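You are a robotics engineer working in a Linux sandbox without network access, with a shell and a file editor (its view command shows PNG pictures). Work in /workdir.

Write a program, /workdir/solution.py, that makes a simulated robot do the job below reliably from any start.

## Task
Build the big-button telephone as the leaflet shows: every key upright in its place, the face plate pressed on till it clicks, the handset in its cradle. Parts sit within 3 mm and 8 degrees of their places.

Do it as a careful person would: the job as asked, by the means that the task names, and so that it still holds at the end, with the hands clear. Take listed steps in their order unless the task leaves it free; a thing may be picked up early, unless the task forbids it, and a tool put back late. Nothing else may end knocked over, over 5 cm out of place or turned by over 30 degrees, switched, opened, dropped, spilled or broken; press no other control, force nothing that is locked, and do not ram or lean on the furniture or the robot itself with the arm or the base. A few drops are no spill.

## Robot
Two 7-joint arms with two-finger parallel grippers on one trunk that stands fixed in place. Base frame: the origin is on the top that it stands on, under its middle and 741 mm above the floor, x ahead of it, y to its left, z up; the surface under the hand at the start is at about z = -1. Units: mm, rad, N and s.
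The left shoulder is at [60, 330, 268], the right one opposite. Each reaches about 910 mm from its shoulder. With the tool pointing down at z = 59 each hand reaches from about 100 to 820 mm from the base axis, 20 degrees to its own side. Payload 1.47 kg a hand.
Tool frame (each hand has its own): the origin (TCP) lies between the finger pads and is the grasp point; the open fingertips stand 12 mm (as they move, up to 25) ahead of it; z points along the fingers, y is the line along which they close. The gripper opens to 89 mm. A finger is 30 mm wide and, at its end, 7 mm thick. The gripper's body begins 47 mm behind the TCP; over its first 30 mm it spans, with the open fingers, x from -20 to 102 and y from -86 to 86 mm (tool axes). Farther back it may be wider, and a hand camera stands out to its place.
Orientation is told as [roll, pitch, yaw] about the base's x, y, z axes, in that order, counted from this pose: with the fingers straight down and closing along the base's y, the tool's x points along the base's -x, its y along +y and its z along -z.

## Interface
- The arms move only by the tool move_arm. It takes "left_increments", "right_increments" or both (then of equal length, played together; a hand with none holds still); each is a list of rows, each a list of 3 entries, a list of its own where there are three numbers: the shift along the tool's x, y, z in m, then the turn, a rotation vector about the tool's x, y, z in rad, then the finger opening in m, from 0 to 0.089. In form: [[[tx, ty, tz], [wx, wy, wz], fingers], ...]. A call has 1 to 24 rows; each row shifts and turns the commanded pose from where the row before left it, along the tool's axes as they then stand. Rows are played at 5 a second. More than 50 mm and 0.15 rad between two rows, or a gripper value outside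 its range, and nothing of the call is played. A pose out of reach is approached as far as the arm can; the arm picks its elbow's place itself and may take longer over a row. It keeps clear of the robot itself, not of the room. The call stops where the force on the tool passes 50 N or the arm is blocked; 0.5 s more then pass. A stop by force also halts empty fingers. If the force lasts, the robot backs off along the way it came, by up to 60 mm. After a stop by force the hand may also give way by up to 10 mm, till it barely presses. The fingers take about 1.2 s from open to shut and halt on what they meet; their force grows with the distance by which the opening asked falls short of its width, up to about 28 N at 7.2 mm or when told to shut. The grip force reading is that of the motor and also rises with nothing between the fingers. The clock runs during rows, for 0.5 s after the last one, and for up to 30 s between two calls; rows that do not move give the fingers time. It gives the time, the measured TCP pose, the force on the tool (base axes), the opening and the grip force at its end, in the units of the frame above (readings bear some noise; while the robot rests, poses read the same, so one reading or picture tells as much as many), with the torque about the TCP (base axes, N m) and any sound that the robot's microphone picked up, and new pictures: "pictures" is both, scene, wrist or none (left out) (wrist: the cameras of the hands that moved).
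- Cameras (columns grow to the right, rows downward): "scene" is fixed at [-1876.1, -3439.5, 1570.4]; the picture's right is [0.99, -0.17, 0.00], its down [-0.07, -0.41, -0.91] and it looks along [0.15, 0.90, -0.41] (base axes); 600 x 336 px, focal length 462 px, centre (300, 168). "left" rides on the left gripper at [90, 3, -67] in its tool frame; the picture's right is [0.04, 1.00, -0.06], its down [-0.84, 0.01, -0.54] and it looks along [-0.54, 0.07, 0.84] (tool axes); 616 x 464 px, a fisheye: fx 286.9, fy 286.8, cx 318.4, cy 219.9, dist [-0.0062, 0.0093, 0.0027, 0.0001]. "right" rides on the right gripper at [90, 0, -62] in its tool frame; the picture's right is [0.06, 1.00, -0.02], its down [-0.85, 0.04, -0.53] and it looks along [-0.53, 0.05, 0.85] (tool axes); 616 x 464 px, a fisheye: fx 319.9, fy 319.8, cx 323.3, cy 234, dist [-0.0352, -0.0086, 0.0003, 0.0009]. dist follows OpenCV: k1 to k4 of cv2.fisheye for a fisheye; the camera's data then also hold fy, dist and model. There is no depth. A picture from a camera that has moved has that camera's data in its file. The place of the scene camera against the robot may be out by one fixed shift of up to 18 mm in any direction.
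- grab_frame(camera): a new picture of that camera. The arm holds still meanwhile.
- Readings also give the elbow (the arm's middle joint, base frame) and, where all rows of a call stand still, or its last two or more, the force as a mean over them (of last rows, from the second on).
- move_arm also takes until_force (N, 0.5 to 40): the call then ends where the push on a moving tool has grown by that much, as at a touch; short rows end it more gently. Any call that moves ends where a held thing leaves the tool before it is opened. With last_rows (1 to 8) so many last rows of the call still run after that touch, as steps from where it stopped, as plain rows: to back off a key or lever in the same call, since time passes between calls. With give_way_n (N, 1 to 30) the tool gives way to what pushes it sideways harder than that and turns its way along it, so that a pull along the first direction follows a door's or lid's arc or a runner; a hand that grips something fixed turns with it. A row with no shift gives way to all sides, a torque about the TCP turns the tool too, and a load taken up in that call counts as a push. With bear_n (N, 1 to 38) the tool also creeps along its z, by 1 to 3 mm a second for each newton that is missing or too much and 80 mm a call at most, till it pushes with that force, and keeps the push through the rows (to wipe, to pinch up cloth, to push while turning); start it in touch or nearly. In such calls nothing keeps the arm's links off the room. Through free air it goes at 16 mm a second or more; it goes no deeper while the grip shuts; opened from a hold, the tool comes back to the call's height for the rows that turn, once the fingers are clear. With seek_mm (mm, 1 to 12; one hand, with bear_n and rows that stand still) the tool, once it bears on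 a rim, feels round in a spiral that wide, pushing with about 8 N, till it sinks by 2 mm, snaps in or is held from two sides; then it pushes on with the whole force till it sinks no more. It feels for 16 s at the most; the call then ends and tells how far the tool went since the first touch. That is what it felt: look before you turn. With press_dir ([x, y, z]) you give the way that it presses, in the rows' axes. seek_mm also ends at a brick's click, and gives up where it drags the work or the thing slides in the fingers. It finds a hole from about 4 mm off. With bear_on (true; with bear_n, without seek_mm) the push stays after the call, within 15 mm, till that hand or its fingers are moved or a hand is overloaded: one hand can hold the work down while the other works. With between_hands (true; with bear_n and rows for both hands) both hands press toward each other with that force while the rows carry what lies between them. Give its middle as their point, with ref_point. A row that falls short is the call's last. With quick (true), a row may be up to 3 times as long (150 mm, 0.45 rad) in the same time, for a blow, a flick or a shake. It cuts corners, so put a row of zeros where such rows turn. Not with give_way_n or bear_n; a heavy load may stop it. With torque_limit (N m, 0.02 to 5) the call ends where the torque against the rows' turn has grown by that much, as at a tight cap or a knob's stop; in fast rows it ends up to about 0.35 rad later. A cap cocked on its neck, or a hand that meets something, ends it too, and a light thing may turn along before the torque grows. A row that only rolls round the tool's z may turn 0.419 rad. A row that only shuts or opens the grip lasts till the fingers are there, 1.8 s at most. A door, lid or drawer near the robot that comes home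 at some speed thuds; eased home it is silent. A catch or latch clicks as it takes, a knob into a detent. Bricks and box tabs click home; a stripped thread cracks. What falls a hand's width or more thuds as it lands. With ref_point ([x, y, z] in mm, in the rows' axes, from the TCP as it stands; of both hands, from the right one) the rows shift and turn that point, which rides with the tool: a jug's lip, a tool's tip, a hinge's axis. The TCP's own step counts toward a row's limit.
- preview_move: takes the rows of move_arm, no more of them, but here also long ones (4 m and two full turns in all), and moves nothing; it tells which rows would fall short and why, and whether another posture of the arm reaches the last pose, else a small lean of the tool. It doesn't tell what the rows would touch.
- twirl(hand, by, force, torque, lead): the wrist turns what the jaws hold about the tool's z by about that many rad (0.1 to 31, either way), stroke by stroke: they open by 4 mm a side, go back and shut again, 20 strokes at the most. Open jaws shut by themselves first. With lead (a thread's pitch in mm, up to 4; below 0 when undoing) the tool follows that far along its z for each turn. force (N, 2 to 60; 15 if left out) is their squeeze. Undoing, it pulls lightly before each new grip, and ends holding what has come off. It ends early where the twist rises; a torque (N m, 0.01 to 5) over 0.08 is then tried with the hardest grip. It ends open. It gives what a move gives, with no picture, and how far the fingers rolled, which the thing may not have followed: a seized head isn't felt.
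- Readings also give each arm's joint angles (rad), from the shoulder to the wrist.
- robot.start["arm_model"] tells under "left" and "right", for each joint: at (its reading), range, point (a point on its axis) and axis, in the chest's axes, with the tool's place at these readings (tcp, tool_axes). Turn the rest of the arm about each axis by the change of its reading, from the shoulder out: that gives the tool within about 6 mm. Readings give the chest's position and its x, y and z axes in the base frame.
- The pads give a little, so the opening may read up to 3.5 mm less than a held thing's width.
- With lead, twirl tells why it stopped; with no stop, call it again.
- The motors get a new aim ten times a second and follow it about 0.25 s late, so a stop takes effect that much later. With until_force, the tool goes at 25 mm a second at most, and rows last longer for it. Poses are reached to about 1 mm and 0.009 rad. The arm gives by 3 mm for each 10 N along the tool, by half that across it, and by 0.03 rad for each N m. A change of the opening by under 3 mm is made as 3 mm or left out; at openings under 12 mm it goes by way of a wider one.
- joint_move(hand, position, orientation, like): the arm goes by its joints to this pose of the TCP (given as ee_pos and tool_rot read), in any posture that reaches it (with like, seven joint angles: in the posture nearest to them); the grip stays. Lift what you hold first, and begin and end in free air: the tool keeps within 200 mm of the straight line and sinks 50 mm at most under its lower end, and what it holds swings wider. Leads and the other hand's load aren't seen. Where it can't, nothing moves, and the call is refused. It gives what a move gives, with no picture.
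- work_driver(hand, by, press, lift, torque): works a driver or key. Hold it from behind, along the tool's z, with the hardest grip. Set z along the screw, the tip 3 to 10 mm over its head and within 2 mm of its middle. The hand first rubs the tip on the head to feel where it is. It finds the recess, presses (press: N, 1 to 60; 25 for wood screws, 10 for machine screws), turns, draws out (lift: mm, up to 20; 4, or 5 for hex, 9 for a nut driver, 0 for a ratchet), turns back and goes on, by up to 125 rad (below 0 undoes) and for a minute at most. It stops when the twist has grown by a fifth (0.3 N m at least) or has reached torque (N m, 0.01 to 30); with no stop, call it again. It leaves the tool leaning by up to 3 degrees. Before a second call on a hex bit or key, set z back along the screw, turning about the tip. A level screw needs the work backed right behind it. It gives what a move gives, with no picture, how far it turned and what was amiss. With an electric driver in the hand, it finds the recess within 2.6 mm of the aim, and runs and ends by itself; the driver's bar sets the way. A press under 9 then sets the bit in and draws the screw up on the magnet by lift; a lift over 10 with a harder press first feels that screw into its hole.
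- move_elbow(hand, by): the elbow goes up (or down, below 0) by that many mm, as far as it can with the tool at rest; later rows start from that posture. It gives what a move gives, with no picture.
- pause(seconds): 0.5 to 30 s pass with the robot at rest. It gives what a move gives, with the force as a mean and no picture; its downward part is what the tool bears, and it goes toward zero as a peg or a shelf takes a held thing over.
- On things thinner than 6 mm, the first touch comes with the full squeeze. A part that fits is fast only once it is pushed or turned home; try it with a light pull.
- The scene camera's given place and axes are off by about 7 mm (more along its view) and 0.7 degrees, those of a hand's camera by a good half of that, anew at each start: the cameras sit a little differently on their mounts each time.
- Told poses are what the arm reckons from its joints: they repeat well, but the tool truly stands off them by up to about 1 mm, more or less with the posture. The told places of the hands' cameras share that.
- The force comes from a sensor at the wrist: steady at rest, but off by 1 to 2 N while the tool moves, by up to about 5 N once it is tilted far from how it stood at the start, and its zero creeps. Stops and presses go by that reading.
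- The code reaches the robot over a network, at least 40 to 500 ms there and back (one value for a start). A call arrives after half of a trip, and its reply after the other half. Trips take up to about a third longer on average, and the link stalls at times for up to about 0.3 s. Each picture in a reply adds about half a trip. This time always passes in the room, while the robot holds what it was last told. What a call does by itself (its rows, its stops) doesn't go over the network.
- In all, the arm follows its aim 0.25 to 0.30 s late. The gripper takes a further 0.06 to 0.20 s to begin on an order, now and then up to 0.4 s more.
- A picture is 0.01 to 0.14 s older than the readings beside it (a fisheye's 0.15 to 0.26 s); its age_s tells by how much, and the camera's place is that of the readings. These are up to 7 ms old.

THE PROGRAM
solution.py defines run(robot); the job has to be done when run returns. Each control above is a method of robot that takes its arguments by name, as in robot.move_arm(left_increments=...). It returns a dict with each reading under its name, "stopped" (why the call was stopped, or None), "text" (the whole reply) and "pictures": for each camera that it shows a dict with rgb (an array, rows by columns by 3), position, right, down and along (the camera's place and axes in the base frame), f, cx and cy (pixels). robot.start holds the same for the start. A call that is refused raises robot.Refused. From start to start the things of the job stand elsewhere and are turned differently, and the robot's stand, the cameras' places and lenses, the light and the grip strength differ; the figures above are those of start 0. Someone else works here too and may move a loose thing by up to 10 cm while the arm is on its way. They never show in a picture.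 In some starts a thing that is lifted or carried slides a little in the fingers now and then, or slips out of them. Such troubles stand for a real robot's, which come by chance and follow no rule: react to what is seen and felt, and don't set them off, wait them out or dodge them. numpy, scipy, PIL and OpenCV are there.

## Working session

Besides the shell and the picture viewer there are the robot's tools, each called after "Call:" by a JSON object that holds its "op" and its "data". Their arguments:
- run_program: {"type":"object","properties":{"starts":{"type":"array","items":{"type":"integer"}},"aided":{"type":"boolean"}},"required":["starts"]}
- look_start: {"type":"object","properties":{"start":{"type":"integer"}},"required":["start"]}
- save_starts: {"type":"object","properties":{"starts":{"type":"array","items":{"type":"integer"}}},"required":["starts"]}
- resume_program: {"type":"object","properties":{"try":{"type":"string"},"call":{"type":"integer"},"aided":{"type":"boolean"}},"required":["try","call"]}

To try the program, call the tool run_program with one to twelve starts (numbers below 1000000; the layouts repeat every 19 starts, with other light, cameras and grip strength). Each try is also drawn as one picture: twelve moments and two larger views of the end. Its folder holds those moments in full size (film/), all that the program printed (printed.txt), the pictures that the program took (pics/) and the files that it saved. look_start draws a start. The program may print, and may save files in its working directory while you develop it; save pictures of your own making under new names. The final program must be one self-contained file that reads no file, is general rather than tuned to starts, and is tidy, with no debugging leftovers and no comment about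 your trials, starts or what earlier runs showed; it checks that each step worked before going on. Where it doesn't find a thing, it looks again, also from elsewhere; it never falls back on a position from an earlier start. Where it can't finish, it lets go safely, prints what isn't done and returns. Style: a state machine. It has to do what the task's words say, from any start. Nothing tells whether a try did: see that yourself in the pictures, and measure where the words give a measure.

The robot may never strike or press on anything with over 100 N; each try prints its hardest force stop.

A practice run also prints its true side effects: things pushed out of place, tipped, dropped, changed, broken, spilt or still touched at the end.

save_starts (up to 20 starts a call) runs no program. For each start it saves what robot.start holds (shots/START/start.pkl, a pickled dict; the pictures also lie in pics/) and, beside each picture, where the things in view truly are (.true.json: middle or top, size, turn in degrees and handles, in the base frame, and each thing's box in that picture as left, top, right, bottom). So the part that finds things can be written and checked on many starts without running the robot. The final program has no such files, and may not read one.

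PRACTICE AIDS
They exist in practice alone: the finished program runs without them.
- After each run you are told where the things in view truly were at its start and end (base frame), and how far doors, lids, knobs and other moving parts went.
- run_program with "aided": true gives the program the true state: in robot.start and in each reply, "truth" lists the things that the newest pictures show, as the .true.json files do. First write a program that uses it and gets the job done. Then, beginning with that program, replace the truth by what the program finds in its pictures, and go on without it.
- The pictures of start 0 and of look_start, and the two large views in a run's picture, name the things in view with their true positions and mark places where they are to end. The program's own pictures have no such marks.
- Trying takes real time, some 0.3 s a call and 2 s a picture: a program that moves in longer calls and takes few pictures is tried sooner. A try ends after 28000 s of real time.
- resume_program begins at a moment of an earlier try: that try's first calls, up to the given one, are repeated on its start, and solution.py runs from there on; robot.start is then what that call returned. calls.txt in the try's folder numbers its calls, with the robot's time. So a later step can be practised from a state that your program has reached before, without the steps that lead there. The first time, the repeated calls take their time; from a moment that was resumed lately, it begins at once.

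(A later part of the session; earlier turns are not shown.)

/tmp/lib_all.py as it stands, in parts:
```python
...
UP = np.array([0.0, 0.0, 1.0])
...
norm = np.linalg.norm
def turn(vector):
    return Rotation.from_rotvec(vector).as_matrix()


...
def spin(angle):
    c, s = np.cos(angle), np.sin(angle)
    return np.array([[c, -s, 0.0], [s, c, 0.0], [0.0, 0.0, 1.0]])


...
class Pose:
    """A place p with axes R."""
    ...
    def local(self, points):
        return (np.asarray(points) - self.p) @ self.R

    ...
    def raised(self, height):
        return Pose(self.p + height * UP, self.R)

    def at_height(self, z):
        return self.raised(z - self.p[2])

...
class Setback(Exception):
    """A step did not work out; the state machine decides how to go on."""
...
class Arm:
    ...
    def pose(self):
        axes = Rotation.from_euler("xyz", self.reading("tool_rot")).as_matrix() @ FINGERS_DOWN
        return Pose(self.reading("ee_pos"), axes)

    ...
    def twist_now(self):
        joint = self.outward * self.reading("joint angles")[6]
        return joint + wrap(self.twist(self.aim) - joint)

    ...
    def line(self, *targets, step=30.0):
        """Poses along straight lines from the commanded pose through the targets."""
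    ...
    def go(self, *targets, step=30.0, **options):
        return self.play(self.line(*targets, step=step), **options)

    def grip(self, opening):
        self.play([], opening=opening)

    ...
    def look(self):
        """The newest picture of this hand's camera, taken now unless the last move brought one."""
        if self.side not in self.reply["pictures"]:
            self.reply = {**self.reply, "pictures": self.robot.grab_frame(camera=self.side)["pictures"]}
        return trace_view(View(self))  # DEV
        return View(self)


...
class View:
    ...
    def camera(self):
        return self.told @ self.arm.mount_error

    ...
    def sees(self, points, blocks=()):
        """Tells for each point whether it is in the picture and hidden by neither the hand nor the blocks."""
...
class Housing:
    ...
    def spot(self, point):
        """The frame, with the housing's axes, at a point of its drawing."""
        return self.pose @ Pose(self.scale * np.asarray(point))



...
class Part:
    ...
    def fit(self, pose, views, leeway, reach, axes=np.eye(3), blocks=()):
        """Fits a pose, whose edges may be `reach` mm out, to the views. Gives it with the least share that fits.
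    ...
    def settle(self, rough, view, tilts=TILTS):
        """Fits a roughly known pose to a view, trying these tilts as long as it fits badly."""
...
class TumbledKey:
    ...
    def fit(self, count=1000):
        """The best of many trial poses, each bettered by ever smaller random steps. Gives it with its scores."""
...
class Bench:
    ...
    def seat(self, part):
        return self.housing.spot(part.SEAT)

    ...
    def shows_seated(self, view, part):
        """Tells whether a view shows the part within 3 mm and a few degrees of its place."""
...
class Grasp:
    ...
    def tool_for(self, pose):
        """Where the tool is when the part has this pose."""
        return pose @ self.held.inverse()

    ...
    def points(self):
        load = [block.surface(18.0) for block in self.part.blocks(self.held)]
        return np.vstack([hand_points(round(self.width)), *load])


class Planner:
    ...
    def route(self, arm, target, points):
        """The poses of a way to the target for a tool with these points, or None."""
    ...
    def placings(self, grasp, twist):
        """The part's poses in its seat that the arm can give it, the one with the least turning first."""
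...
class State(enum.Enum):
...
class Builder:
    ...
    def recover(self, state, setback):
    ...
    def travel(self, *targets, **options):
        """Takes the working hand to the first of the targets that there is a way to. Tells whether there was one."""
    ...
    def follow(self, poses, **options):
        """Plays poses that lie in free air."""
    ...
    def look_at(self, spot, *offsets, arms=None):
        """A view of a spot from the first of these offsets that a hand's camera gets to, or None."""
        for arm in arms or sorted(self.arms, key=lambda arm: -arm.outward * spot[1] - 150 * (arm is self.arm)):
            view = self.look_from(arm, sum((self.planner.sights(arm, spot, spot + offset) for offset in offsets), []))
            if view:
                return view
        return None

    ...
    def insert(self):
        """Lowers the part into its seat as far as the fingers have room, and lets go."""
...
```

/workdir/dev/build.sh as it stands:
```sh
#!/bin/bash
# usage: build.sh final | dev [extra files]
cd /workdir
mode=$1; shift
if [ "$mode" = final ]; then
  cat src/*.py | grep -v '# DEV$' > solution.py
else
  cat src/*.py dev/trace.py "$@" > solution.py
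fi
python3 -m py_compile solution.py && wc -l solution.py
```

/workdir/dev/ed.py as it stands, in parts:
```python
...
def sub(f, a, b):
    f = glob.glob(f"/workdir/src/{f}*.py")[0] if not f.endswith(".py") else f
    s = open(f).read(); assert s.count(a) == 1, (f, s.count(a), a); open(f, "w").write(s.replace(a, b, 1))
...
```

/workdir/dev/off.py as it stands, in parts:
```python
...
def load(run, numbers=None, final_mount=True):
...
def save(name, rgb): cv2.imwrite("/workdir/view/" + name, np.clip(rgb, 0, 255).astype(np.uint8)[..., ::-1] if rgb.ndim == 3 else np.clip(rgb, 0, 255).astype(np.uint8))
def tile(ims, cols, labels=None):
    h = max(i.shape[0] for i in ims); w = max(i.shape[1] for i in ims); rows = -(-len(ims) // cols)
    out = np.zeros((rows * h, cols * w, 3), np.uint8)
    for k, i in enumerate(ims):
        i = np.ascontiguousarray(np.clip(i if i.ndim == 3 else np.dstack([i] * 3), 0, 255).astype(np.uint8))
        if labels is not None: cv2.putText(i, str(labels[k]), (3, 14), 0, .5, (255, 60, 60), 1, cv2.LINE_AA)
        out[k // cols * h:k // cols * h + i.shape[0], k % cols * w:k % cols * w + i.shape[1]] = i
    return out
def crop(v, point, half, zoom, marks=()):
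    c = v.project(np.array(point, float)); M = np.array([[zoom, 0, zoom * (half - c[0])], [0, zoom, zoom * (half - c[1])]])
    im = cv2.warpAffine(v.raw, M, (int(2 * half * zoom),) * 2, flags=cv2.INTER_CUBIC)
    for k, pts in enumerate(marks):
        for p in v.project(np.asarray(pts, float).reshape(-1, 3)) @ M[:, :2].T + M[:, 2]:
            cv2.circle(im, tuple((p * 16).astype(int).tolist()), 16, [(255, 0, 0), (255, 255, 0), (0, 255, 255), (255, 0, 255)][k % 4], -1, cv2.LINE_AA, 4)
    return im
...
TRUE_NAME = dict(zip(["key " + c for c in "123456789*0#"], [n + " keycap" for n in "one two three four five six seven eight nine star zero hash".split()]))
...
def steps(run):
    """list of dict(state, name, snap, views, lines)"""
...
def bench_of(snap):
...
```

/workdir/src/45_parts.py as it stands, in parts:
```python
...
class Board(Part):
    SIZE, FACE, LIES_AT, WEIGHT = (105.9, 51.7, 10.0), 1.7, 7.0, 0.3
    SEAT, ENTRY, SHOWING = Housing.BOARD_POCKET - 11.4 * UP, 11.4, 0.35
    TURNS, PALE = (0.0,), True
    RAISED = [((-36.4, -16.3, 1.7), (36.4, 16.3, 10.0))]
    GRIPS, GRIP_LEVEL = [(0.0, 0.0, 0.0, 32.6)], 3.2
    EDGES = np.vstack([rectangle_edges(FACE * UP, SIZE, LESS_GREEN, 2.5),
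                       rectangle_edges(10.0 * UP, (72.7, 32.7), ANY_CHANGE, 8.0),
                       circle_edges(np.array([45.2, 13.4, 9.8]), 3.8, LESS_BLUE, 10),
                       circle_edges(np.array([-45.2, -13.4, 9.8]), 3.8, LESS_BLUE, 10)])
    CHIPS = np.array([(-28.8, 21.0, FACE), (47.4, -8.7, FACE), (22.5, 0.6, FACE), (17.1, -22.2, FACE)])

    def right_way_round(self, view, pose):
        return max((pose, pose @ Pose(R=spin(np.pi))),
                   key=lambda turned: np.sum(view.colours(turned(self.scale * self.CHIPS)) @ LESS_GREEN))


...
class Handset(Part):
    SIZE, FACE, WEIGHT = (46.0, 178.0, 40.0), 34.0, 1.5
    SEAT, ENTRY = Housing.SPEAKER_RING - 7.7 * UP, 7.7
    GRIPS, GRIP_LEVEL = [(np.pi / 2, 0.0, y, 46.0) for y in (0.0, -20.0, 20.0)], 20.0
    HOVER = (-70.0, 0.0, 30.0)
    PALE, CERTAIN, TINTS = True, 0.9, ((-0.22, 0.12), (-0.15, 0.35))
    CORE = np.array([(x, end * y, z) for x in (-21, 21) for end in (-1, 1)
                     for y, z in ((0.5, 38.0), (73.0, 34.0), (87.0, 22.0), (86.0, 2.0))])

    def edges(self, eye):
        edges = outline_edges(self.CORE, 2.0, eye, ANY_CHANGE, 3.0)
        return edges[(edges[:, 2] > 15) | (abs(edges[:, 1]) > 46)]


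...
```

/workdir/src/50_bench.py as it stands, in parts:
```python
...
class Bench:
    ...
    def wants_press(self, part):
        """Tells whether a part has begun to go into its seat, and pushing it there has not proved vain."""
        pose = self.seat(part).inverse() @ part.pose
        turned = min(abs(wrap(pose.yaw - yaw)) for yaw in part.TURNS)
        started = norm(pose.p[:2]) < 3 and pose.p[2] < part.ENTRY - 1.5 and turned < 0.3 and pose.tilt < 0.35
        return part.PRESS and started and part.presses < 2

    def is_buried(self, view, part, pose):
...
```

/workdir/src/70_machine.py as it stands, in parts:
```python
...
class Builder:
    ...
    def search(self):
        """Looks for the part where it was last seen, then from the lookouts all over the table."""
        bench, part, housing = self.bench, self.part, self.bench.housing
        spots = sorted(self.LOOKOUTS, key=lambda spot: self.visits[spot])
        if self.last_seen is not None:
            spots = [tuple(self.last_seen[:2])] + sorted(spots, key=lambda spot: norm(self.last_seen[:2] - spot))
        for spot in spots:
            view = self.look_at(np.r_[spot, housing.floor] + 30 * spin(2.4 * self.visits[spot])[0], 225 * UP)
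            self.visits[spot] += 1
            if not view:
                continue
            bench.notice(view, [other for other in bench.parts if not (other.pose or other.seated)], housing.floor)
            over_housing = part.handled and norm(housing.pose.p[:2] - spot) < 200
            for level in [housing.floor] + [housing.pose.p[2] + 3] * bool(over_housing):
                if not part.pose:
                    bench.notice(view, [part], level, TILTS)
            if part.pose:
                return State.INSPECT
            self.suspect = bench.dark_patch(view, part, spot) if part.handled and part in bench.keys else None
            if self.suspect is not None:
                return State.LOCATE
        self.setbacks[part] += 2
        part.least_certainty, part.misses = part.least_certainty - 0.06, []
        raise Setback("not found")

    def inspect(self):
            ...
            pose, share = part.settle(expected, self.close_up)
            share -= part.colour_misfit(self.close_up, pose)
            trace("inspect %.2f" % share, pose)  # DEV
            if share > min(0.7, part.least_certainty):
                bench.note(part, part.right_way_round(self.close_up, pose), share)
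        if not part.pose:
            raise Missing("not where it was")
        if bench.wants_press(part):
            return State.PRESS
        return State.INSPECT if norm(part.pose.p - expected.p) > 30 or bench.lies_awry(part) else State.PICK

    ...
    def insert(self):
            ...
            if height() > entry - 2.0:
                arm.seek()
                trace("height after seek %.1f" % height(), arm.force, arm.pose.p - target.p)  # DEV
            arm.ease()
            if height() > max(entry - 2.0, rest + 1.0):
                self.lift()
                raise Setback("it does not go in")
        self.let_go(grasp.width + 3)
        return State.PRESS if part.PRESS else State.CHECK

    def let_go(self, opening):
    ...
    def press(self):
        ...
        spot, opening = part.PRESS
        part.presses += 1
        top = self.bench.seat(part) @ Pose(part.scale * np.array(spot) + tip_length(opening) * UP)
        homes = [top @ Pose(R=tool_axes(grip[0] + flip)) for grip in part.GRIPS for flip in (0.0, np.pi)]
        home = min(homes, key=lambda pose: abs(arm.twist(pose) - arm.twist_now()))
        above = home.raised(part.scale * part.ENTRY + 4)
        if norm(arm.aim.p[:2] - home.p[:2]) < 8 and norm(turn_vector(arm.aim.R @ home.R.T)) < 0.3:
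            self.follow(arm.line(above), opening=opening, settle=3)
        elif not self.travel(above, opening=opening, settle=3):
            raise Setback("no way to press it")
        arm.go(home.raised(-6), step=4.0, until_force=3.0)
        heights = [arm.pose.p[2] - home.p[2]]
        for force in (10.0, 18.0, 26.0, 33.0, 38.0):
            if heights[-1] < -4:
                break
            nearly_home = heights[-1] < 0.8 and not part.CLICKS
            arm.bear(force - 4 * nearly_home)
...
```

```bash
cd /workdir && export OMP_NUM_THREADS=1 OPENBLAS_NUM_THREADS=1; ls shots | wc -l; python3 - <<'EOF'
import json,glob
n=0;odd=[]
for f in glob.glob('/workdir/shots/*/pics/*.true.json')+glob.glob('/workdir/shots/*/*.true.json'):
    d=json.load(open(f)); d=d if isinstance(d,list) else d.get('things',d)
    for t in d:
        n+=1
        if t.get('tilt',0)>25 and 'leaflet' not in t['name']: odd.append((f.split('/')[3],t['name'],t['tilt']))
print(n,sorted(set(odd)))
EOF
grep -n "LEANS =" src/*; cat > /tmp/lk.py <<'EOF'
import sys; sys.path.insert(0, "/workdir/dev")
from off import *
ims, labels = [], []
for run, name, half, zoom in (("030_start48", "speaker", 50, 3), ("030_start52", "handset", 150, 1)):
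    ns = sum((s["views"] for s in steps(run) if s["name"] == name and s["state"] == "search"), [])
    V = load(run, ns); T = pickle.load(open(f"/workdir/runs/{run}/end.pkl", "rb"))["truth"][TRUE_NAME[name]]
    c = np.array(T["centre"]); V = [v for v in V.values() if v.sees(c[None]).all() and v.truth.get(TRUE_NAME[name], {}).get("tilt", 0) > 30]
    V.sort(key=lambda v: norm(v.camera.p - c)); keep = []
    for v in V:
        if all(norm(v.camera.p - k.camera.p) > 50 for k in keep): keep.append(v)
    for v in keep[:4]: ims.append(crop(v, c, half, zoom)); labels.append(v.number)
save("a.png", tile(ims, 4, labels))
EOF
python3 /tmp/lk.py
```

```text
29
1392 [('12', 'nine keycap', 27), ('15', 'four keycap', 26)]
src/20_arm.py:9:LEANS = (0.0, 0.18, -0.18, 0.35, -0.27, -0.38, 0.5, -0.5, -0.62, 0.75, 1.0)
```

View /workdir/view/a.png

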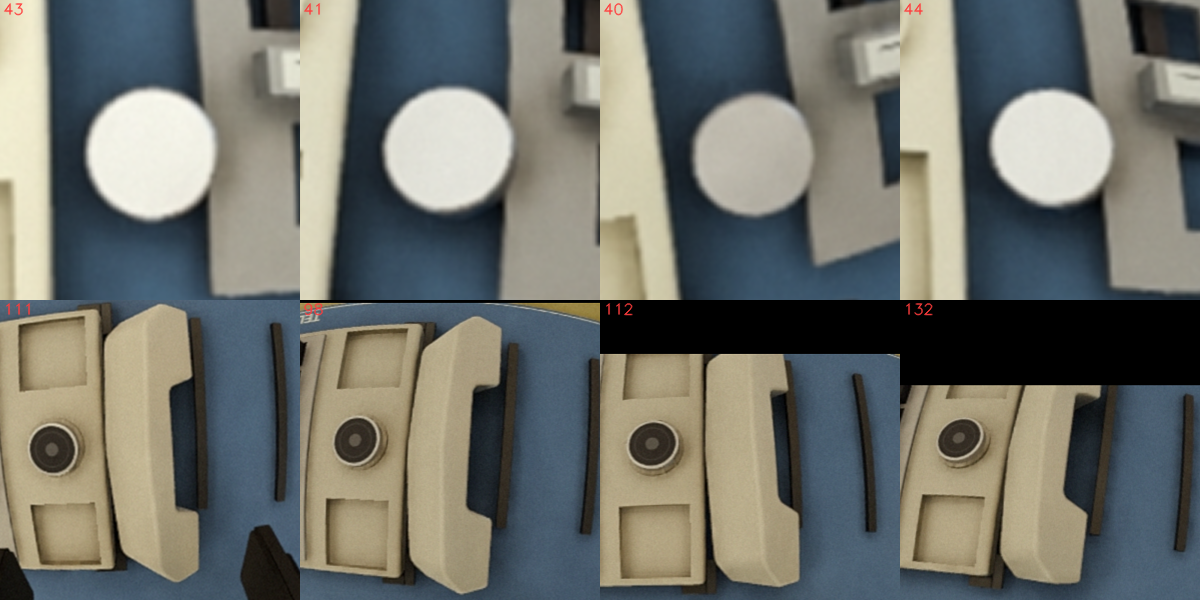

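```bash
cd /workdir && cat src/30_vision.py; sed -n 1,75p src/20_arm.py
```

```text
# --------------------------------------------------------------------------- pictures

class View:
    """One picture of a hand's fisheye camera, with the place that it was taken from."""

    def __init__(self, arm):
        picture = arm.reply["pictures"][arm.side]
        self.arm, self.tool, self.opening = arm, arm.pose, arm.width
        self.rgb = cv2.GaussianBlur(np.asarray(picture["rgb"], np.float32), (0, 0), 0.6)
        self.focal = np.array([picture["f"], picture.get("fy", picture["f"])])
        self.centre = np.array([picture["cx"], picture["cy"]])
        self.distortion = np.array(picture["dist"])
        axes = np.column_stack([picture["right"], picture["down"], picture["along"]])
        self.told = Pose(picture["position"], Rotation.from_matrix(axes).as_matrix())

    @property
    def camera(self):
        return self.told @ self.arm.mount_error

    def project(self, points, camera=None):
        local = (camera or self.camera).local(points)
        aside = norm(local[..., :2], axis=-1) + 1e-9
        angle = np.arctan2(aside, local[..., 2])
        bent = angle * np.polyval(np.r_[self.distortion[::-1], 1.0], np.minimum(angle, 1.3) ** 2)
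        return self.centre + self.focal * local[..., :2] * (bent / aside)[..., None]

    def sees(self, points, blocks=()):
        """Tells for each point whether it is in the picture and hidden by neither the hand nor the blocks."""
        pixels, eye = self.project(points), self.camera.p
        seen = ((pixels > 3) & (pixels < np.array(self.rgb.shape[1::-1]) - 4)).all(-1)
        seen &= norm(pixels - self.centre, axis=-1) < 0.48 * self.rgb.shape[1]
        rays = self.tool.local(points) - self.tool.local(eye)
        near_hand = seen & (rays[..., 0] < -0.55 * rays[..., 2])
        hand = [block.placed(self.tool) for block in finger_blocks(self.opening) + hand_blocks(self.opening)[:-3]]
        seen[near_hand] = ~np.any([block.hides(eye, points[near_hand], 1.0) for block in hand], axis=0)
        for block in blocks:
            seen &= ~block.hides(eye, points)
        return seen

    def sample(self, pixels):
        pixels = pixels.astype(np.float32)
        return cv2.remap(self.rgb, pixels[..., 0], pixels[..., 1], cv2.INTER_CUBIC, borderMode=cv2.BORDER_REPLICATE)

    def colours(self, points):
        points = np.asarray(points, float)
        return self.sample(self.project(points.reshape(-1, *points.shape[-2:]))).reshape(points.shape)

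    def grid_on(self, plane, spacing):
        """Points in a frame's xy plane, as far round the camera as it sees them steeply enough."""
        x, y, height = plane.local(self.camera.p)
        return plane_grid(plane @ Pose((x, y, 0)), 1.15 * height, 1.15 * height, spacing)

    def pixels_per_mm(self, point):
        return self.focal[0] / norm(point - self.camera.p)


def plane_grid(pose, half_x, half_y, spacing):
    """Points in the xy plane of a frame; rows run along its y, columns along its x."""
    x, y = np.meshgrid(*(spacing * np.arange(-round(half / spacing), round(half / spacing) + 1)
                         for half in (half_x, half_y)))
    return pose(np.stack([x, y, np.zeros_like(x)], -1))


# An edge model has a row for each sample: its point, its tangent, a direction across the
# edge, and the change of colour that is expected in that direction (zero for any change).
LIGHTER = np.ones(3) / 3
DARKER = -LIGHTER
LESS_GREEN = np.array([0.3, -0.8, 0.5])
LESS_YELLOW = np.array([0.15, -1.2, 1.05])
LESS_BLUE = np.array([0.0, 0.5, -0.8])
ANY_CHANGE = np.zeros(3)


def straight_edge(start, end, across, change, spacing, margin=2.5):
    start, end = np.array(start, float), np.array(end, float)
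    length = norm(end - start)
    tangent = (end - start) / length
    along = np.linspace(margin, length - margin, max(3, round(length / spacing)))
    return np.hstack([start + along[:, None] * tangent, np.tile(np.r_[tangent, across, change], (len(along), 1))])


def rectangle_edges(centre, size, change, spacing=5.0):
    """A level rectangle; the change of colour is counted outward."""
    half, sides = np.array([size[0] / 2, size[1] / 2, 0]), []
    for quarter in range(4):
        outward, along, _ = spin(quarter * np.pi / 2).T
        middle = centre + outward * half
        sides.append(straight_edge(middle - along * half, middle + along * half, outward, change, spacing))
    return np.vstack(sides)


def circle_edges(centre, radius, change, count=32):
    angles = np.arange(count) * 2 * np.pi / count
    outward = np.column_stack([np.cos(angles), np.sin(angles), np.zeros(count)])
    return np.hstack([centre + radius * outward, np.cross(UP, outward), outward, np.tile(change, (count, 1))])


def outline_edges(corners, rounding, eye, change, spacing):
    """The outline, seen from `eye`, of a convex body that reaches `rounding` beyond its corners."""
    rays = corners - eye
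    forward = rays.mean(0)
    flat = rays @ np.linalg.svd(forward[None])[2][1:].T * norm(forward) / (rays @ forward)[:, None]
    hull, edges = corners[cv2.convexHull(flat.astype(np.float32), returnPoints=False).ravel()], []
    for start, end in zip(hull, np.roll(hull, 1, axis=0)):
        outward = np.cross(end - start, start - eye)
        outward *= -np.sign(outward @ forward) / norm(outward)
        edges.append(straight_edge(start + rounding * outward, end + rounding * outward, outward, change, spacing, 1.5))
    return np.vstack(edges)


def placed_edges(edges, pose, scale=1.0):
    return np.hstack([pose(scale * edges[:, :3]), edges[:, 3:6] @ pose.R.T, edges[:, 6:9] @ pose.R.T, edges[:, 9:]])


class EdgeMatch:
    """For each sample of an edge model, the likeliest edge within `radius` pixels in a view."""

    def __init__(self, view, camera, edges, radius):
        pixels = view.project(edges[:, :3], camera)
        tangent = view.project(edges[:, :3] + 0.1 * edges[:, 3:6], camera) - pixels
        across = view.project(edges[:, :3] + 0.1 * edges[:, 6:9], camera) - pixels
        tangent /= norm(tangent, axis=1, keepdims=True) + 1e-12
        self.normal = tangent[:, ::-1] * (-1, 1)
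        self.normal *= np.where((self.normal * across).sum(1, keepdims=True) < 0, -1, 1)

        offsets = np.arange(-radius - 1, radius + 1.1, 0.5)
        spots = pixels[:, None] + offsets[:, None] * self.normal[:, None]
        profile = sum(view.sample(spots + k * tangent[:, None]) for k in (-1.2, 0, 1.2)) / 3
        slope = profile[:, 2:] - profile[:, :-2]
        strength = np.where(edges[:, 9:].any(1, keepdims=True), (slope * edges[:, None, 9:]).sum(2),
                            norm(slope, axis=2) / np.sqrt(3) - 0.7)
        before, here, after, offsets = strength[:, :-2], strength[:, 1:-1], strength[:, 2:], offsets[2:-2]
        peaks = (here > 1.5) & (here >= before) & (here >= after)
        best = np.arange(len(edges)), np.argmax(peaks * here * np.exp(-(offsets / radius) ** 2), 1)
        bend = np.minimum(before[best] - 2 * here[best] + after[best], -1e-6)
        offset = offsets[best[1]] + np.clip(0.25 * (before[best] - after[best]) / bend, -0.5, 0.5)
        self.view, self.found, self.pixels = view, peaks[best], pixels + offset[:, None] * self.normal

    def errors(self, camera, points):
        return ((self.view.project(points, camera) - self.pixels) * self.normal).sum(1)[self.found]


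def fit_edges(views, models, arrange, leeway, radii):
    """Finds the unknowns that lay an edge model for each view onto the edges in its picture.

    `arrange(unknowns)` gives the model's pose and scale and each view's camera. `leeway` tells how
    far each unknown may be from zero. Gives the unknowns and each view's share of samples that fit.
    """
    leeway = np.asarray(leeway, float)
    unknowns = np.zeros(len(leeway))

    def errors(values):
        pose, scale, cameras = arrange(values * leeway)
        return [match.errors(camera, pose(scale * model[:, :3]))
                for match, camera, model in zip(matches, cameras, models)]

    for radius in radii:
        pose, scale, cameras = arrange(unknowns * leeway)
        matches = [EdgeMatch(view, camera, placed_edges(model, pose, scale), radius)
                   for view, camera, model in zip(views, cameras, models)]
        error = np.concatenate(errors(unknowns))
        slopes = np.column_stack([(np.concatenate(errors(unknowns + 1e-3 * unit)) - error) / 1e-3
                                  for unit in np.eye(len(leeway))])
        step = np.zeros(len(leeway))
        for tolerance in np.maximum(radius / np.arange(1.0, 6.0), 0.7):
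            weights = 1 / (1 + ((error + slopes @ step) / tolerance) ** 2) ** 2
            step = -np.linalg.solve(slopes.T * weights @ slopes + np.eye(len(leeway)),
                                    slopes.T @ (weights * error) + unknowns)
        unknowns += step
    shares = [np.sum(abs(error) < max(0.9, 0.4 * view.pixels_per_mm(pose.p))) / len(model)
              for view, error, model in zip(views, errors(unknowns), models)]
    return unknowns * leeway, shares


def disc(diameter):
    return cv2.getStructuringElement(cv2.MORPH_ELLIPSE, (diameter, diameter))


def peaks_of(scores, count, apart):
    """The cells with the highest scores that lie so many cells apart."""
    scores, cells = scores.astype(np.float32), []
    for _ in range(count):
        row, column = np.unravel_index(scores.argmax(), scores.shape)
        cells.append((row, column))
        cv2.circle(scores, (int(column), int(row)), round(apart), -1.0, -1)
    return cells


def find_outlines(view, edges, plane, yaws, spacing, count, scales=(1.0,)):
    """Searches a view for a flat edge model that lies in a frame's xy plane. Gives the likeliest (pose, scale)."""
    grid = view.grid_on(plane, spacing)
    picture = cv2.GaussianBlur(np.log(np.maximum(view.colours(grid), 0) + 25), (0, 0), 0.7)
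    dx, dy = cv2.Sobel(picture, -1, 1, 0, scale=1 / 8), cv2.Sobel(picture, -1, 0, 1, scale=1 / 8)
    weight = view.sees(grid) / ((dx * dx + dy * dy).sum(2) + 0.003)
    fields = [cv2.GaussianBlur((field.sum(2) * weight).astype(np.float32), (0, 0), 0.7)
              for field in (dx * dx - dy * dy, 2 * dx * dy)]

    trials = list(itertools.product(yaws, scales))
    best, best_trial = np.full(grid.shape[:2], -1.0, np.float32), np.zeros(grid.shape[:2], int)
    for index, (yaw, scale) in enumerate(trials):
        model = placed_edges(edges, Pose(R=spin(yaw)), scale / spacing)
        cells = model[:, :2].round().astype(int)
        half, angles, score = abs(cells).max(), 2 * np.arctan2(model[:, 7], model[:, 6]), 0
        for field, values in zip(fields, (np.cos(angles), np.sin(angles))):
            kernel = np.zeros((2 * half + 1, 2 * half + 1), np.float32)
            np.add.at(kernel, (cells[:, 1] + half, cells[:, 0] + half), values / len(model))
            score = score + cv2.filter2D(field, -1, kernel, borderType=cv2.BORDER_CONSTANT)
        best_trial[score > best] = index
        best = np.maximum(best, score)

    found = [(grid[cell], *trials[best_trial[cell]]) for cell in peaks_of(best, count, 12 / spacing)]
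    return [(Pose(point, plane.R @ spin(yaw)), scale) for point, yaw, scale in found]


# --------------------------------------------------------------------------- arms

WIDE_OPEN = 89.0
ROWS_A_CALL = 24
TWIST_LIMIT, EASY_TWIST = np.radians(186), np.radians(172)
WRIST_REACH = (150.0, 640.0)
TUCKED_SWIVEL = 2.7
LEANS = (0.0, 0.18, -0.18, 0.35, -0.27, -0.38, 0.5, -0.5, -0.62, 0.75, 1.0)


def tip_length(opening):
    """How far the fingertips stand ahead of the TCP; they swing on 55 mm links."""
    return np.sqrt(55.0 ** 2 - (opening / 2 - 9.0) ** 2) - 30.3


def finger_blocks(opening):
    tip, inner = tip_length(opening), opening / 2
    return [block for side in (1, -1) for block in (
        Box((-15, side * inner, tip - 46), (15, side * (inner + 7), tip)),
        Box((-8, side * inner, tip - 46), (8, side * (inner + 16), tip - 16)))]


def hand_blocks(opening):
    """The finger links, the gripper's body, the wrist and the camera."""
    tip, inner = tip_length(opening), opening / 2
    links = [block for side in (1, -1) for block in (
        Box((-16, side * inner, -50), (18, side * (inner + 26), tip - 32)),
        Box((-16, side * 10, -70), (18, side * (inner / 2 + 64), tip - 52)))]
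    return links + [Box((-21, -60, -77), (28, 60, -47)), Box((-32, -60, -150), (32, 60, -77)),
                    Box((-42, -42, -290), (42, 42, -120)), Box((70, -18, -95), (106, 18, -47))]


@functools.lru_cache(maxsize=None)
def hand_points(opening):
    """Points all over the hand, in the tool's frame."""
    return np.vstack([block.surface(5.0) for block in finger_blocks(opening)]
                     + [block.surface(18.0) for block in hand_blocks(opening)])


def tool_axes(yaw, lean=0.0):
    """Fingers down, leaning about the line along which they close; above zero this lifts the camera."""
    return spin(yaw) @ turn((0.0, lean, 0.0)) @ FINGERS_DOWN


def pinch(point, yaw, lean, width):
    """The tool's pose with the pads over a point and their lowest corner level with it."""
    middle = point + 15 * (np.cos(lean) + abs(np.sin(lean))) * UP
    return Pose(middle, tool_axes(yaw, lean)) @ Pose((0.0, 0.0, 15 - tip_length(width)))


class Arm:
    """One arm: keeps track of its commanded pose and turns poses into rows."""

    def __init__(self, robot, side):
        self.robot, self.side = robot, side
        self.outward = 1 if side == "left" else -1
        self.shoulder = np.add(robot.start["chest position"], robot.start["arm_model"][side]["point"][1])
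        self.parking = Pose((480.0, 440.0 * self.outward, 330.0), tool_axes(np.pi))
        self.reply = robot.start
        self.aim = self.pose
        self.opening = min(self.width + 0.2, WIDE_OPEN)
        self.mount_error = Pose()
        self.clicked = self.tucked = False
        self.trail = collections.deque(maxlen=80)
        self.camera_in_tool = self.pose.inverse() @ View(self).camera

    def reading(self, name):
        return np.array(self.reply[f"{self.side}_{name}"], float)

    @property
    def pose(self):
        axes = Rotation.from_euler("xyz", self.reading("tool_rot")).as_matrix() @ FINGERS_DOWN
        return Pose(self.reading("ee_pos"), axes)
```

```bash
cd /workdir && export OMP_NUM_THREADS=1 OPENBLAS_NUM_THREADS=1; for s in 46 49 51; do grep -E "note circuit" runs/030_start$s/log.txt | uniq | tail -4; done; sed -n 76,214p src/20_arm.py; cat > /tmp/seat.py <<'EOF'
import sys; sys.path.insert(0, "/workdir/dev")
import off
from off import *
off.trace = lambda *a: None; off.trace_error = lambda *a: ""
for s in (46, 47, 49, 51):
    run = f"030_start{s}"; S = [x for x in steps(run) if x["state"] == "search" and x["name"] == "circuit board"]
    ns = sum((x["views"] for x in S), []); V = load(run, ns); B, part = bench_of(S[-1]["snap"]); seat = B.seat(part); out = []
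    for n in ns:
        v = V[n]
        if norm(v.camera.p[:2] - seat.p[:2]) < 130:
            shares = [p.fit(B.seat(p), [v], (0.7, 0.7, 0.7, 0.01, 0.01, 0.05), 3.0)[1] for p in B.parts if p not in B.keys]
            out.append("%d:%s/%.2f" % (norm(v.camera.p[:2] - seat.p[:2]), np.array(shares), part.settle(seat, v)[1]))
    print(s, *out[:4])
EOF
python3 /tmp/seat.py
```

```text
    note circuit board (445.0, -142.0, 12.1) yaw 109.9 tilt 0.5 0.90
    note circuit board (445.4, -141.2, 13.9) yaw 110.2 tilt 0.5 0.95
    note circuit board (389.1, 35.9, 16.1) yaw -95.5 tilt 1.0 0.88
    note circuit board (389.3, 39.3, 14.2) yaw -95.0 tilt 2.8 0.82
    note circuit board (363.6, 10.7, 6.4) yaw -91.3 tilt 0.8 0.80
    note circuit board (363.1, 11.3, 6.8) yaw -91.2 tilt 1.5 0.76
    note circuit board (363.2, 11.1, 7.0) yaw -91.3 tilt 1.2 0.77
    note circuit board (363.3, 12.0, 6.1) yaw -91.3 tilt 0.6 0.78
    note circuit board (406.3, 8.5, 11.0) yaw -92.3 tilt 0.6 0.78
    note circuit board (406.7, 4.1, 9.3) yaw -91.4 tilt 3.4 0.76
    note circuit board (406.2, 8.5, 11.5) yaw -92.2 tilt 0.1 0.76
    note circuit board (406.3, 8.6, 10.4) yaw -92.1 tilt 1.9 0.77
    @property
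    def width(self):
        return float(self.reading("gripper_width"))

    @property
    def force(self):
        return self.reading("contact_force")

    def wrist(self, pose):
        return pose((0.0, 0.0, -247.0))

    def heading(self, pose):
        x, y, _ = self.wrist(pose) - self.shoulder
        return np.arctan2(y, x)

    def reach_margin(self, pose):
        """How far the wrist joint is from the nearest and the farthest that it can go."""
        span = pose.R.T @ (self.wrist(pose) - self.shoulder)
        distance = np.hypot(norm(span[:2]) - 76.0, span[2])
        return min(distance - WRIST_REACH[0], WRIST_REACH[1] - distance)

    def twist(self, pose):
        """The last joint's turn for this pose, 0 with the camera on the side away from the shoulder."""
        return wrap(lean_and_yaw(pose.R @ FINGERS_DOWN)[1] - self.heading(pose) + np.pi)

    def twist_now(self):
        joint = self.outward * self.reading("joint angles")[6]
        return joint + wrap(self.twist(self.aim) - joint)

    def twist_after(self, twist, pose):
        """The twist at `pose`, reached the short way round if the last joint allows it."""
        nearest = twist + wrap(self.twist(pose) - twist)
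        return nearest if abs(nearest) <= TWIST_LIMIT else self.twist(pose)

    def rows(self, poses):
        rows = []
        for before, after in zip([self.aim] + poses, poses):
            step = before.inverse() @ after
            rows.append([(step.p / 1000).tolist(), turn_vector(step.R).tolist(), self.opening / 1000])
        return rows

    def can_follow(self, poses):
        """Asks the robot whether the arm would get through these poses, less those that matter least to the way."""
        poses, track = list(poses), np.array([np.r_[pose.p, 50 * pose.R.ravel()] for pose in [self.aim] + poses])
        while len(poses) > ROWS_A_CALL:
            steps = norm(np.diff(track, axis=0), axis=1)
            least = np.argmin(steps[1:] + steps[:-1] - norm(track[2:] - track[:-2], axis=1))
            track = np.delete(track, least + 1, axis=0)
            del poses[least]
        try:
            reply = self.robot.preview_move(**{f"{self.side}_increments": self.rows(poses)})
        except self.robot.Refused:
            return False
        trace("preview", reply["text"]) if "fall short" in reply["text"] else None  # DEV
        return "fall short" not in reply["text"]

    def play(self, poses, opening=None, settle=0, picture=False, **options):
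        """Goes through the poses, one a row, then rests for `settle` rows. Tells why it stopped, if it did."""
        if opening is not None:
            self.opening = float(np.clip(opening, 0, WIDE_OPEN))
        poses = list(poses) or [self.aim]
        poses += [poses[-1]] * max(settle, 3 * picture)
        while poses:
            now, poses = poses[:ROWS_A_CALL], poses[ROWS_A_CALL:]
            if picture and not poses:
                options["pictures"] = "wrist"
            self.reply = self.robot.move_arm(**{f"{self.side}_increments": self.rows(now)}, **options)
            trace_move(self, now, options)  # DEV
            self.clicked |= bool(re.search("heard:.*(snap|click)", self.reply["text"]))
            short = "out of reach" in self.reply["text"] or norm(self.pose.p - now[-1].p) > 8
            stopped = self.reply["stopped"] or ("the arm fell short" if short else None)
            if stopped or "bear_n" in options or "give_way_n" in options:
                self.aim = self.pose
                return stopped
            self.aim = now[-1]
        return None

    def trust_readings(self):
        """In free air the commanded pose lies within the arm's resolution of the measured one."""
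        pose = self.pose
        shift = np.clip(0.8 * (self.aim.p - pose.p), -0.7, 0.7)
        rotation = np.clip(0.9 * turn_vector(self.aim.R @ pose.R.T), -0.007, 0.007)
        self.aim = pose.moved(shift, rotation)

    def correction(self, target):
        """The aim that takes up what the tool is off a target by more than the arm's resolution, or None."""
        shift, rotation = (target.p - self.pose.p) * (1, 1, 0), turn_vector(target.R @ self.pose.R.T)
        shift, rotation = shift * (abs(shift) > 0.6), rotation * (abs(rotation) > 0.0055)
        return self.aim.moved(shift, rotation) if shift.any() or rotation.any() else None

    def line(self, *targets, step=30.0):
        """Poses along straight lines from the commanded pose through the targets."""
        poses = []
        for start, end in zip((self.aim,) + targets, targets):
            shift, rotation = end.p - start.p, turn_vector(end.R @ start.R.T)
            count = int(np.ceil(max(norm(shift) / step, norm(rotation) / 0.145) - 1e-4))
            poses += [start.moved(shift * k / count, rotation * k / count) for k in range(1, count + 1)]
        return poses or [self.aim]

    def go(self, *targets, step=30.0, **options):
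        return self.play(self.line(*targets, step=step), **options)

    def grip(self, opening):
        self.play([], opening=opening)

    def bear(self, force):
        """Pushes straight down with this force, giving way sideways."""
        self.play([], settle=4, bear_n=force, give_way_n=1.0, press_dir=(-UP @ self.aim.R).tolist())

    def ease(self):
        """Takes a push off step by step; let go at once, the bent arm would spring sideways."""
        for force in (26.0, 18.0, 11.0, 5.0, 1.0):
            if self.force[2] > 1.2 * force + 1.5:
                self.bear(force)

    def seek(self):
        self.play([], settle=2, bear_n=6.0, seek_mm=3.0, press_dir=(-UP @ self.aim.R).tolist())

    @property
    def elbow_swing(self):
        return abs(self.reading("joint angles")[2])

    def swivel(self, angle):
        """Takes up, in free air, the posture with the elbow upright and the shoulder's bulge turned by this angle."""
        heading, twist = self.outward * self.heading(self.aim), self.outward * self.twist(self.aim)
        joints = [float(angle - heading), -0.2, -angle, 1.9, 0.0, 1.4, float(twist)]
        with contextlib.suppress(self.robot.Refused):
            self.reply = self.robot.joint_move(hand=self.side, position=self.reading("ee_pos").tolist(),
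                                               orientation=self.reading("tool_rot").tolist(), like=joints)
            trace_move(self, [self.aim], {"swivel": angle})  # DEV
            self.aim, self.tucked = self.pose, angle > 0

    def look(self):
        """The newest picture of this hand's camera, taken now unless the last move brought one."""
        if self.side not in self.reply["pictures"]:
            self.reply = {**self.reply, "pictures": self.robot.grab_frame(camera=self.side)["pictures"]}
        return trace_view(View(self))  # DEV
        return View(self)

46 32:[0.61 0.3  0.65 0.23 0.45]/0.66 119:[0.5  0.26 0.2  0.13 0.42]/0.72 25:[0.88 0.26 0.61 0.22 0.31]/0.88 32:[0.6  0.31 0.65 0.21 0.39]/0.60
47 27:[0.45 0.39 0.59 0.23 0.37]/0.47 32:[0.49 0.35 0.42 0.18 0.28]/0.54 120:[0.68 0.35 0.54 0.36 0.51]/0.78 28:[0.61 0.4  0.63 0.37 0.54]/0.63
49 122:[0.04 0.29 0.16 0.18 0.42]/0.45 26:[0.78 0.35 0.46 0.29 0.38]/0.78 117:[0.53 0.28 0.43 0.17 0.43]/0.52 35:[0.8  0.33 0.58 0.22 0.41]/0.80
51 32:[0.67 0.39 0.7  0.35 0.49]/0.70 90:[0.68 0.23 0.81 0.24 0.51]/0.72 29:[0.85 0.38 0.68 0.34 0.43]/0.85 32:[0.66 0.29 0.58 0.3  0.44]/0.67
```

```bash
cd /workdir && cp -r src /tmp/src_before_031 && cat dev/ed.py | head -20 && PYTHONPATH=dev python3 - <<'EOF'
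from ed import *
sub("45", """    GRIPS, GRIP_LEVEL = [(0.0, 0.0, 0.0, 32.6)], 3.2
""", """    GRIPS, GRIP_LEVEL = [(0.0, 0.0, 0.0, 32.6)], 3.2
    PRESS = (0.0, 0.0, 10.0), 23.0
""")
sub("45", """    HOVER = (-70.0, 0.0, 30.0)
""", """    HOVER, PRESS = (-70.0, 0.0, 30.0), ((0.0, 0.0, 40.0), 20.0)
""")
sub("50", "        return part.PRESS and started and part.presses < 2\n", '''        return started and part.presses < 2

    def may_be_seated(self, view, part):
        """Tells whether a part that was lost seems to have dropped right into its seat."""
        elsewhere = part.pose and norm(part.pose.p - self.seat(part).p) > 6
        return part.handled and part.presses < 2 and not elsewhere and self.shows_seated(view, part)
''')
sub("70", """            if part.pose:
                return State.INSPECT
            self.suspect""", """            if over_housing and bench.may_be_seated(view, part):
                part.pose = bench.seat(part)
                return State.PRESS
            if part.pose:
                return State.INSPECT
            self.suspect""")
sub("70", "        return State.PRESS if part.PRESS else State.CHECK\n", "        return State.PRESS\n")
sub("70", "        elif not self.travel(above, opening=opening, settle=3):", "        elif not self.travel(above.raised(12), opening=opening, settle=3):")
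EOF
cat > dev/drops_big.py <<'EOF'

# practice drops of the large parts, several each
DROPS = collections.Counter(); RNG = [None]; TIMES = 3; SKIP_KEYS = True; FORCED = True; GIVE_UP = 45; BASE = {}
def HOOK(b, state):
    RNG[0] = rng = RNG[0] or np.random.default_rng(int(abs(b.robot.start["pictures"]["left"]["f"]) * 1000))
    p = b.part
    if SKIP_KEYS and state is State.CHOOSE and len(b.bench.parts) > 5:
        b.bench.all = list(b.bench.parts); b.bench.parts = [q for q in b.bench.parts if q not in b.bench.keys] + b.bench.keys
    if p in b.bench.keys: return State.WITHDRAW if SKIP_KEYS else state
    if state is State.ALIGN and DROPS[p] < TIMES + (FORCED and p.name in ("speaker", "display", "handset")):
        DROPS[p] += 1; H = b.bench.housing; arm = b.arm; g = b.grasp; kind = rng.choice(5, p=[.25, .35, 0, .2, .2]) if DROPS[p] <= TIMES else 5
        b.setbacks[p] = b.steps[p] = 0; p.least_certainty = p.CERTAIN; p.failed_grasps = []
        yaws = b.planner.placings(g, arm.twist_now())
        if not yaws: return state
        T = g.tool_for(H.spot(p.SEAT * (1, 1, 0) + p.HOVER) @ Pose(R=spin(yaws[0][1])))
        if kind == 5:
            way = arm.line(arm.aim.raised(45), arm.aim.raised(45) @ Pose(R=turn((0, 1.5, 0) if p.name == "speaker" else (rng.choice([-1.1, 1.1]), 0, 0))))
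            way += [way[-1]] * 3; at = len(way) - 1
        else:
            way = b.planner.route(arm, T, g.points())
            if not way: return state
            if kind == 4:
                low = g.tool_for(b.bench.seat(p) @ Pose(R=spin(yaws[0][1]))); aim, arm.aim = arm.aim, T
                more = arm.line(low.at_height(T.p[2]), low.raised(p.ENTRY + 4), step=12.0); arm.aim = aim; way += more
                at = len(way) - 1 - rng.integers(len(more))
            else:
                over = [i for i, q in enumerate(way) if (abs(H.pose.local(q(g.held.p))[:2]) < 115 + p.size.max() / 4).all()] or [len(way) - 1]
                at = len(way) - 1 if kind > 1 else max(0, over[-1] - rng.integers(0, 3)) if kind == 0 else rng.choice(over)
        way = way[:at + 2]
        if len(way) > 8: b.follow(way[:-8])
        rows = arm.rows(way[-8:])
        for r in rows[-(len(way) - at):]: r[2] = min(g.width + (30 if kind == 5 else 8), 89) / 1000
        arm.reply = b.robot.move_arm(**{arm.side + "_increments": rows}); arm.aim = arm.pose; arm.opening = rows[-1][2] * 1000
        b.last_seen = arm.pose(g.held.p); arm.go(arm.aim.raised(35)); arm.grip(0.)
        arm.look(); t = TRUTH.get(TRUE_NAME[p.name]); print("    DROP", kind, p.name, b.last_seen.round(), "->", b.bench.seat(p).local(np.array(t["centre"])).round(), "tilt", t["tilt"])
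        state = b.recover(state, Setback("practice drop"))
        if t["tilt"] > GIVE_UP:
            c = np.array(t["centre"])
            for off in ((0, 0, 225), (40, 30, 170), (-50, -20, 140)): b.look_at(c, np.array(off, float))
            print("SKIPPED", p.name, TRUTH.get(TRUE_NAME[p.name])["tilt"]); p.seated = True; return State.CHOOSE
        return state
    if p and not b.holding and (state is State.WITHDRAW or b.setbacks[p] > 6 or b.steps[p] > 60) and not p.seated:
        print("GAVE UP", p.name); p.seated = True; return State.CHOOSE
    return state
_snap = snapshot
def snapshot(b, state):
    keep = b.bench.parts; b.bench.parts = getattr(b.bench, "all", keep)
    try: return _snap(b, state)
    finally: b.bench.parts = keep
EOF
dev/build.sh dev dev/drops_big.py; grep -n "def trace_state" -A16 dev/trace.py
```

```text
import glob
def sub(f, a, b):
    f = glob.glob(f"/workdir/src/{f}*.py")[0] if not f.endswith(".py") else f
    s = open(f).read(); assert s.count(a) == 1, (f, s.count(a), a); open(f, "w").write(s.replace(a, b, 1))
def between(f, a, b, new):
    """replaces from the start of a up to the start of b"""
    f = glob.glob(f"/workdir/src/{f}*.py")[0] if not f.endswith(".py") else f
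    s = open(f).read(); i = s.index(a); j = s.index(b, i + 1) if b else len(s); open(f, "w").write(s[:i] + new + s[j:])
2164 solution.py
52:def trace_state(b, state):
53-    t = max(a.reply["time"] for a in b.arms)
54-    print("##", state.value, b.part.name if b.part else "", "t%.1f cpu %.0f real %.0f" % (t, time.process_time(), time.time() - _T0))
55-    if b.bench.parts: open("states.txt", "a").write(repr((t, snapshot(b, state))) + "\n")
56-    try: return HOOK(b, state)
57-    except (Setback, b.robot.Refused) as e: return b.recover(state, e)
58-def fake_start(robot):
59-    pic = dict(rgb=np.zeros((4, 4, 3)), f=1, cx=0, cy=0, dist=[0] * 4, right=[1, 0, 0], down=[0, 1, 0], along=[0, 0, 1], position=[0, 0, 0])
60-    robot.start["pictures"] = dict(left=pic, right=pic)
61-    robot.start.setdefault("arm_model", {s: dict(point=[0, [60, y, 0]]) for s, y in (("left", 330), ("right", -330))})
62-def HOOK(b, state): return state
63-def run(robot):
64-    _truth(robot.start)
65-    sys.stdout = open("log.txt", "w")
66-    try: MAIN(robot)
67-    except Exception:
68-        import traceback; traceback.print_exc(file=sys.stdout); print("CRASH", traceback.format_exc()[-300:], file=sys.__stdout__)
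```

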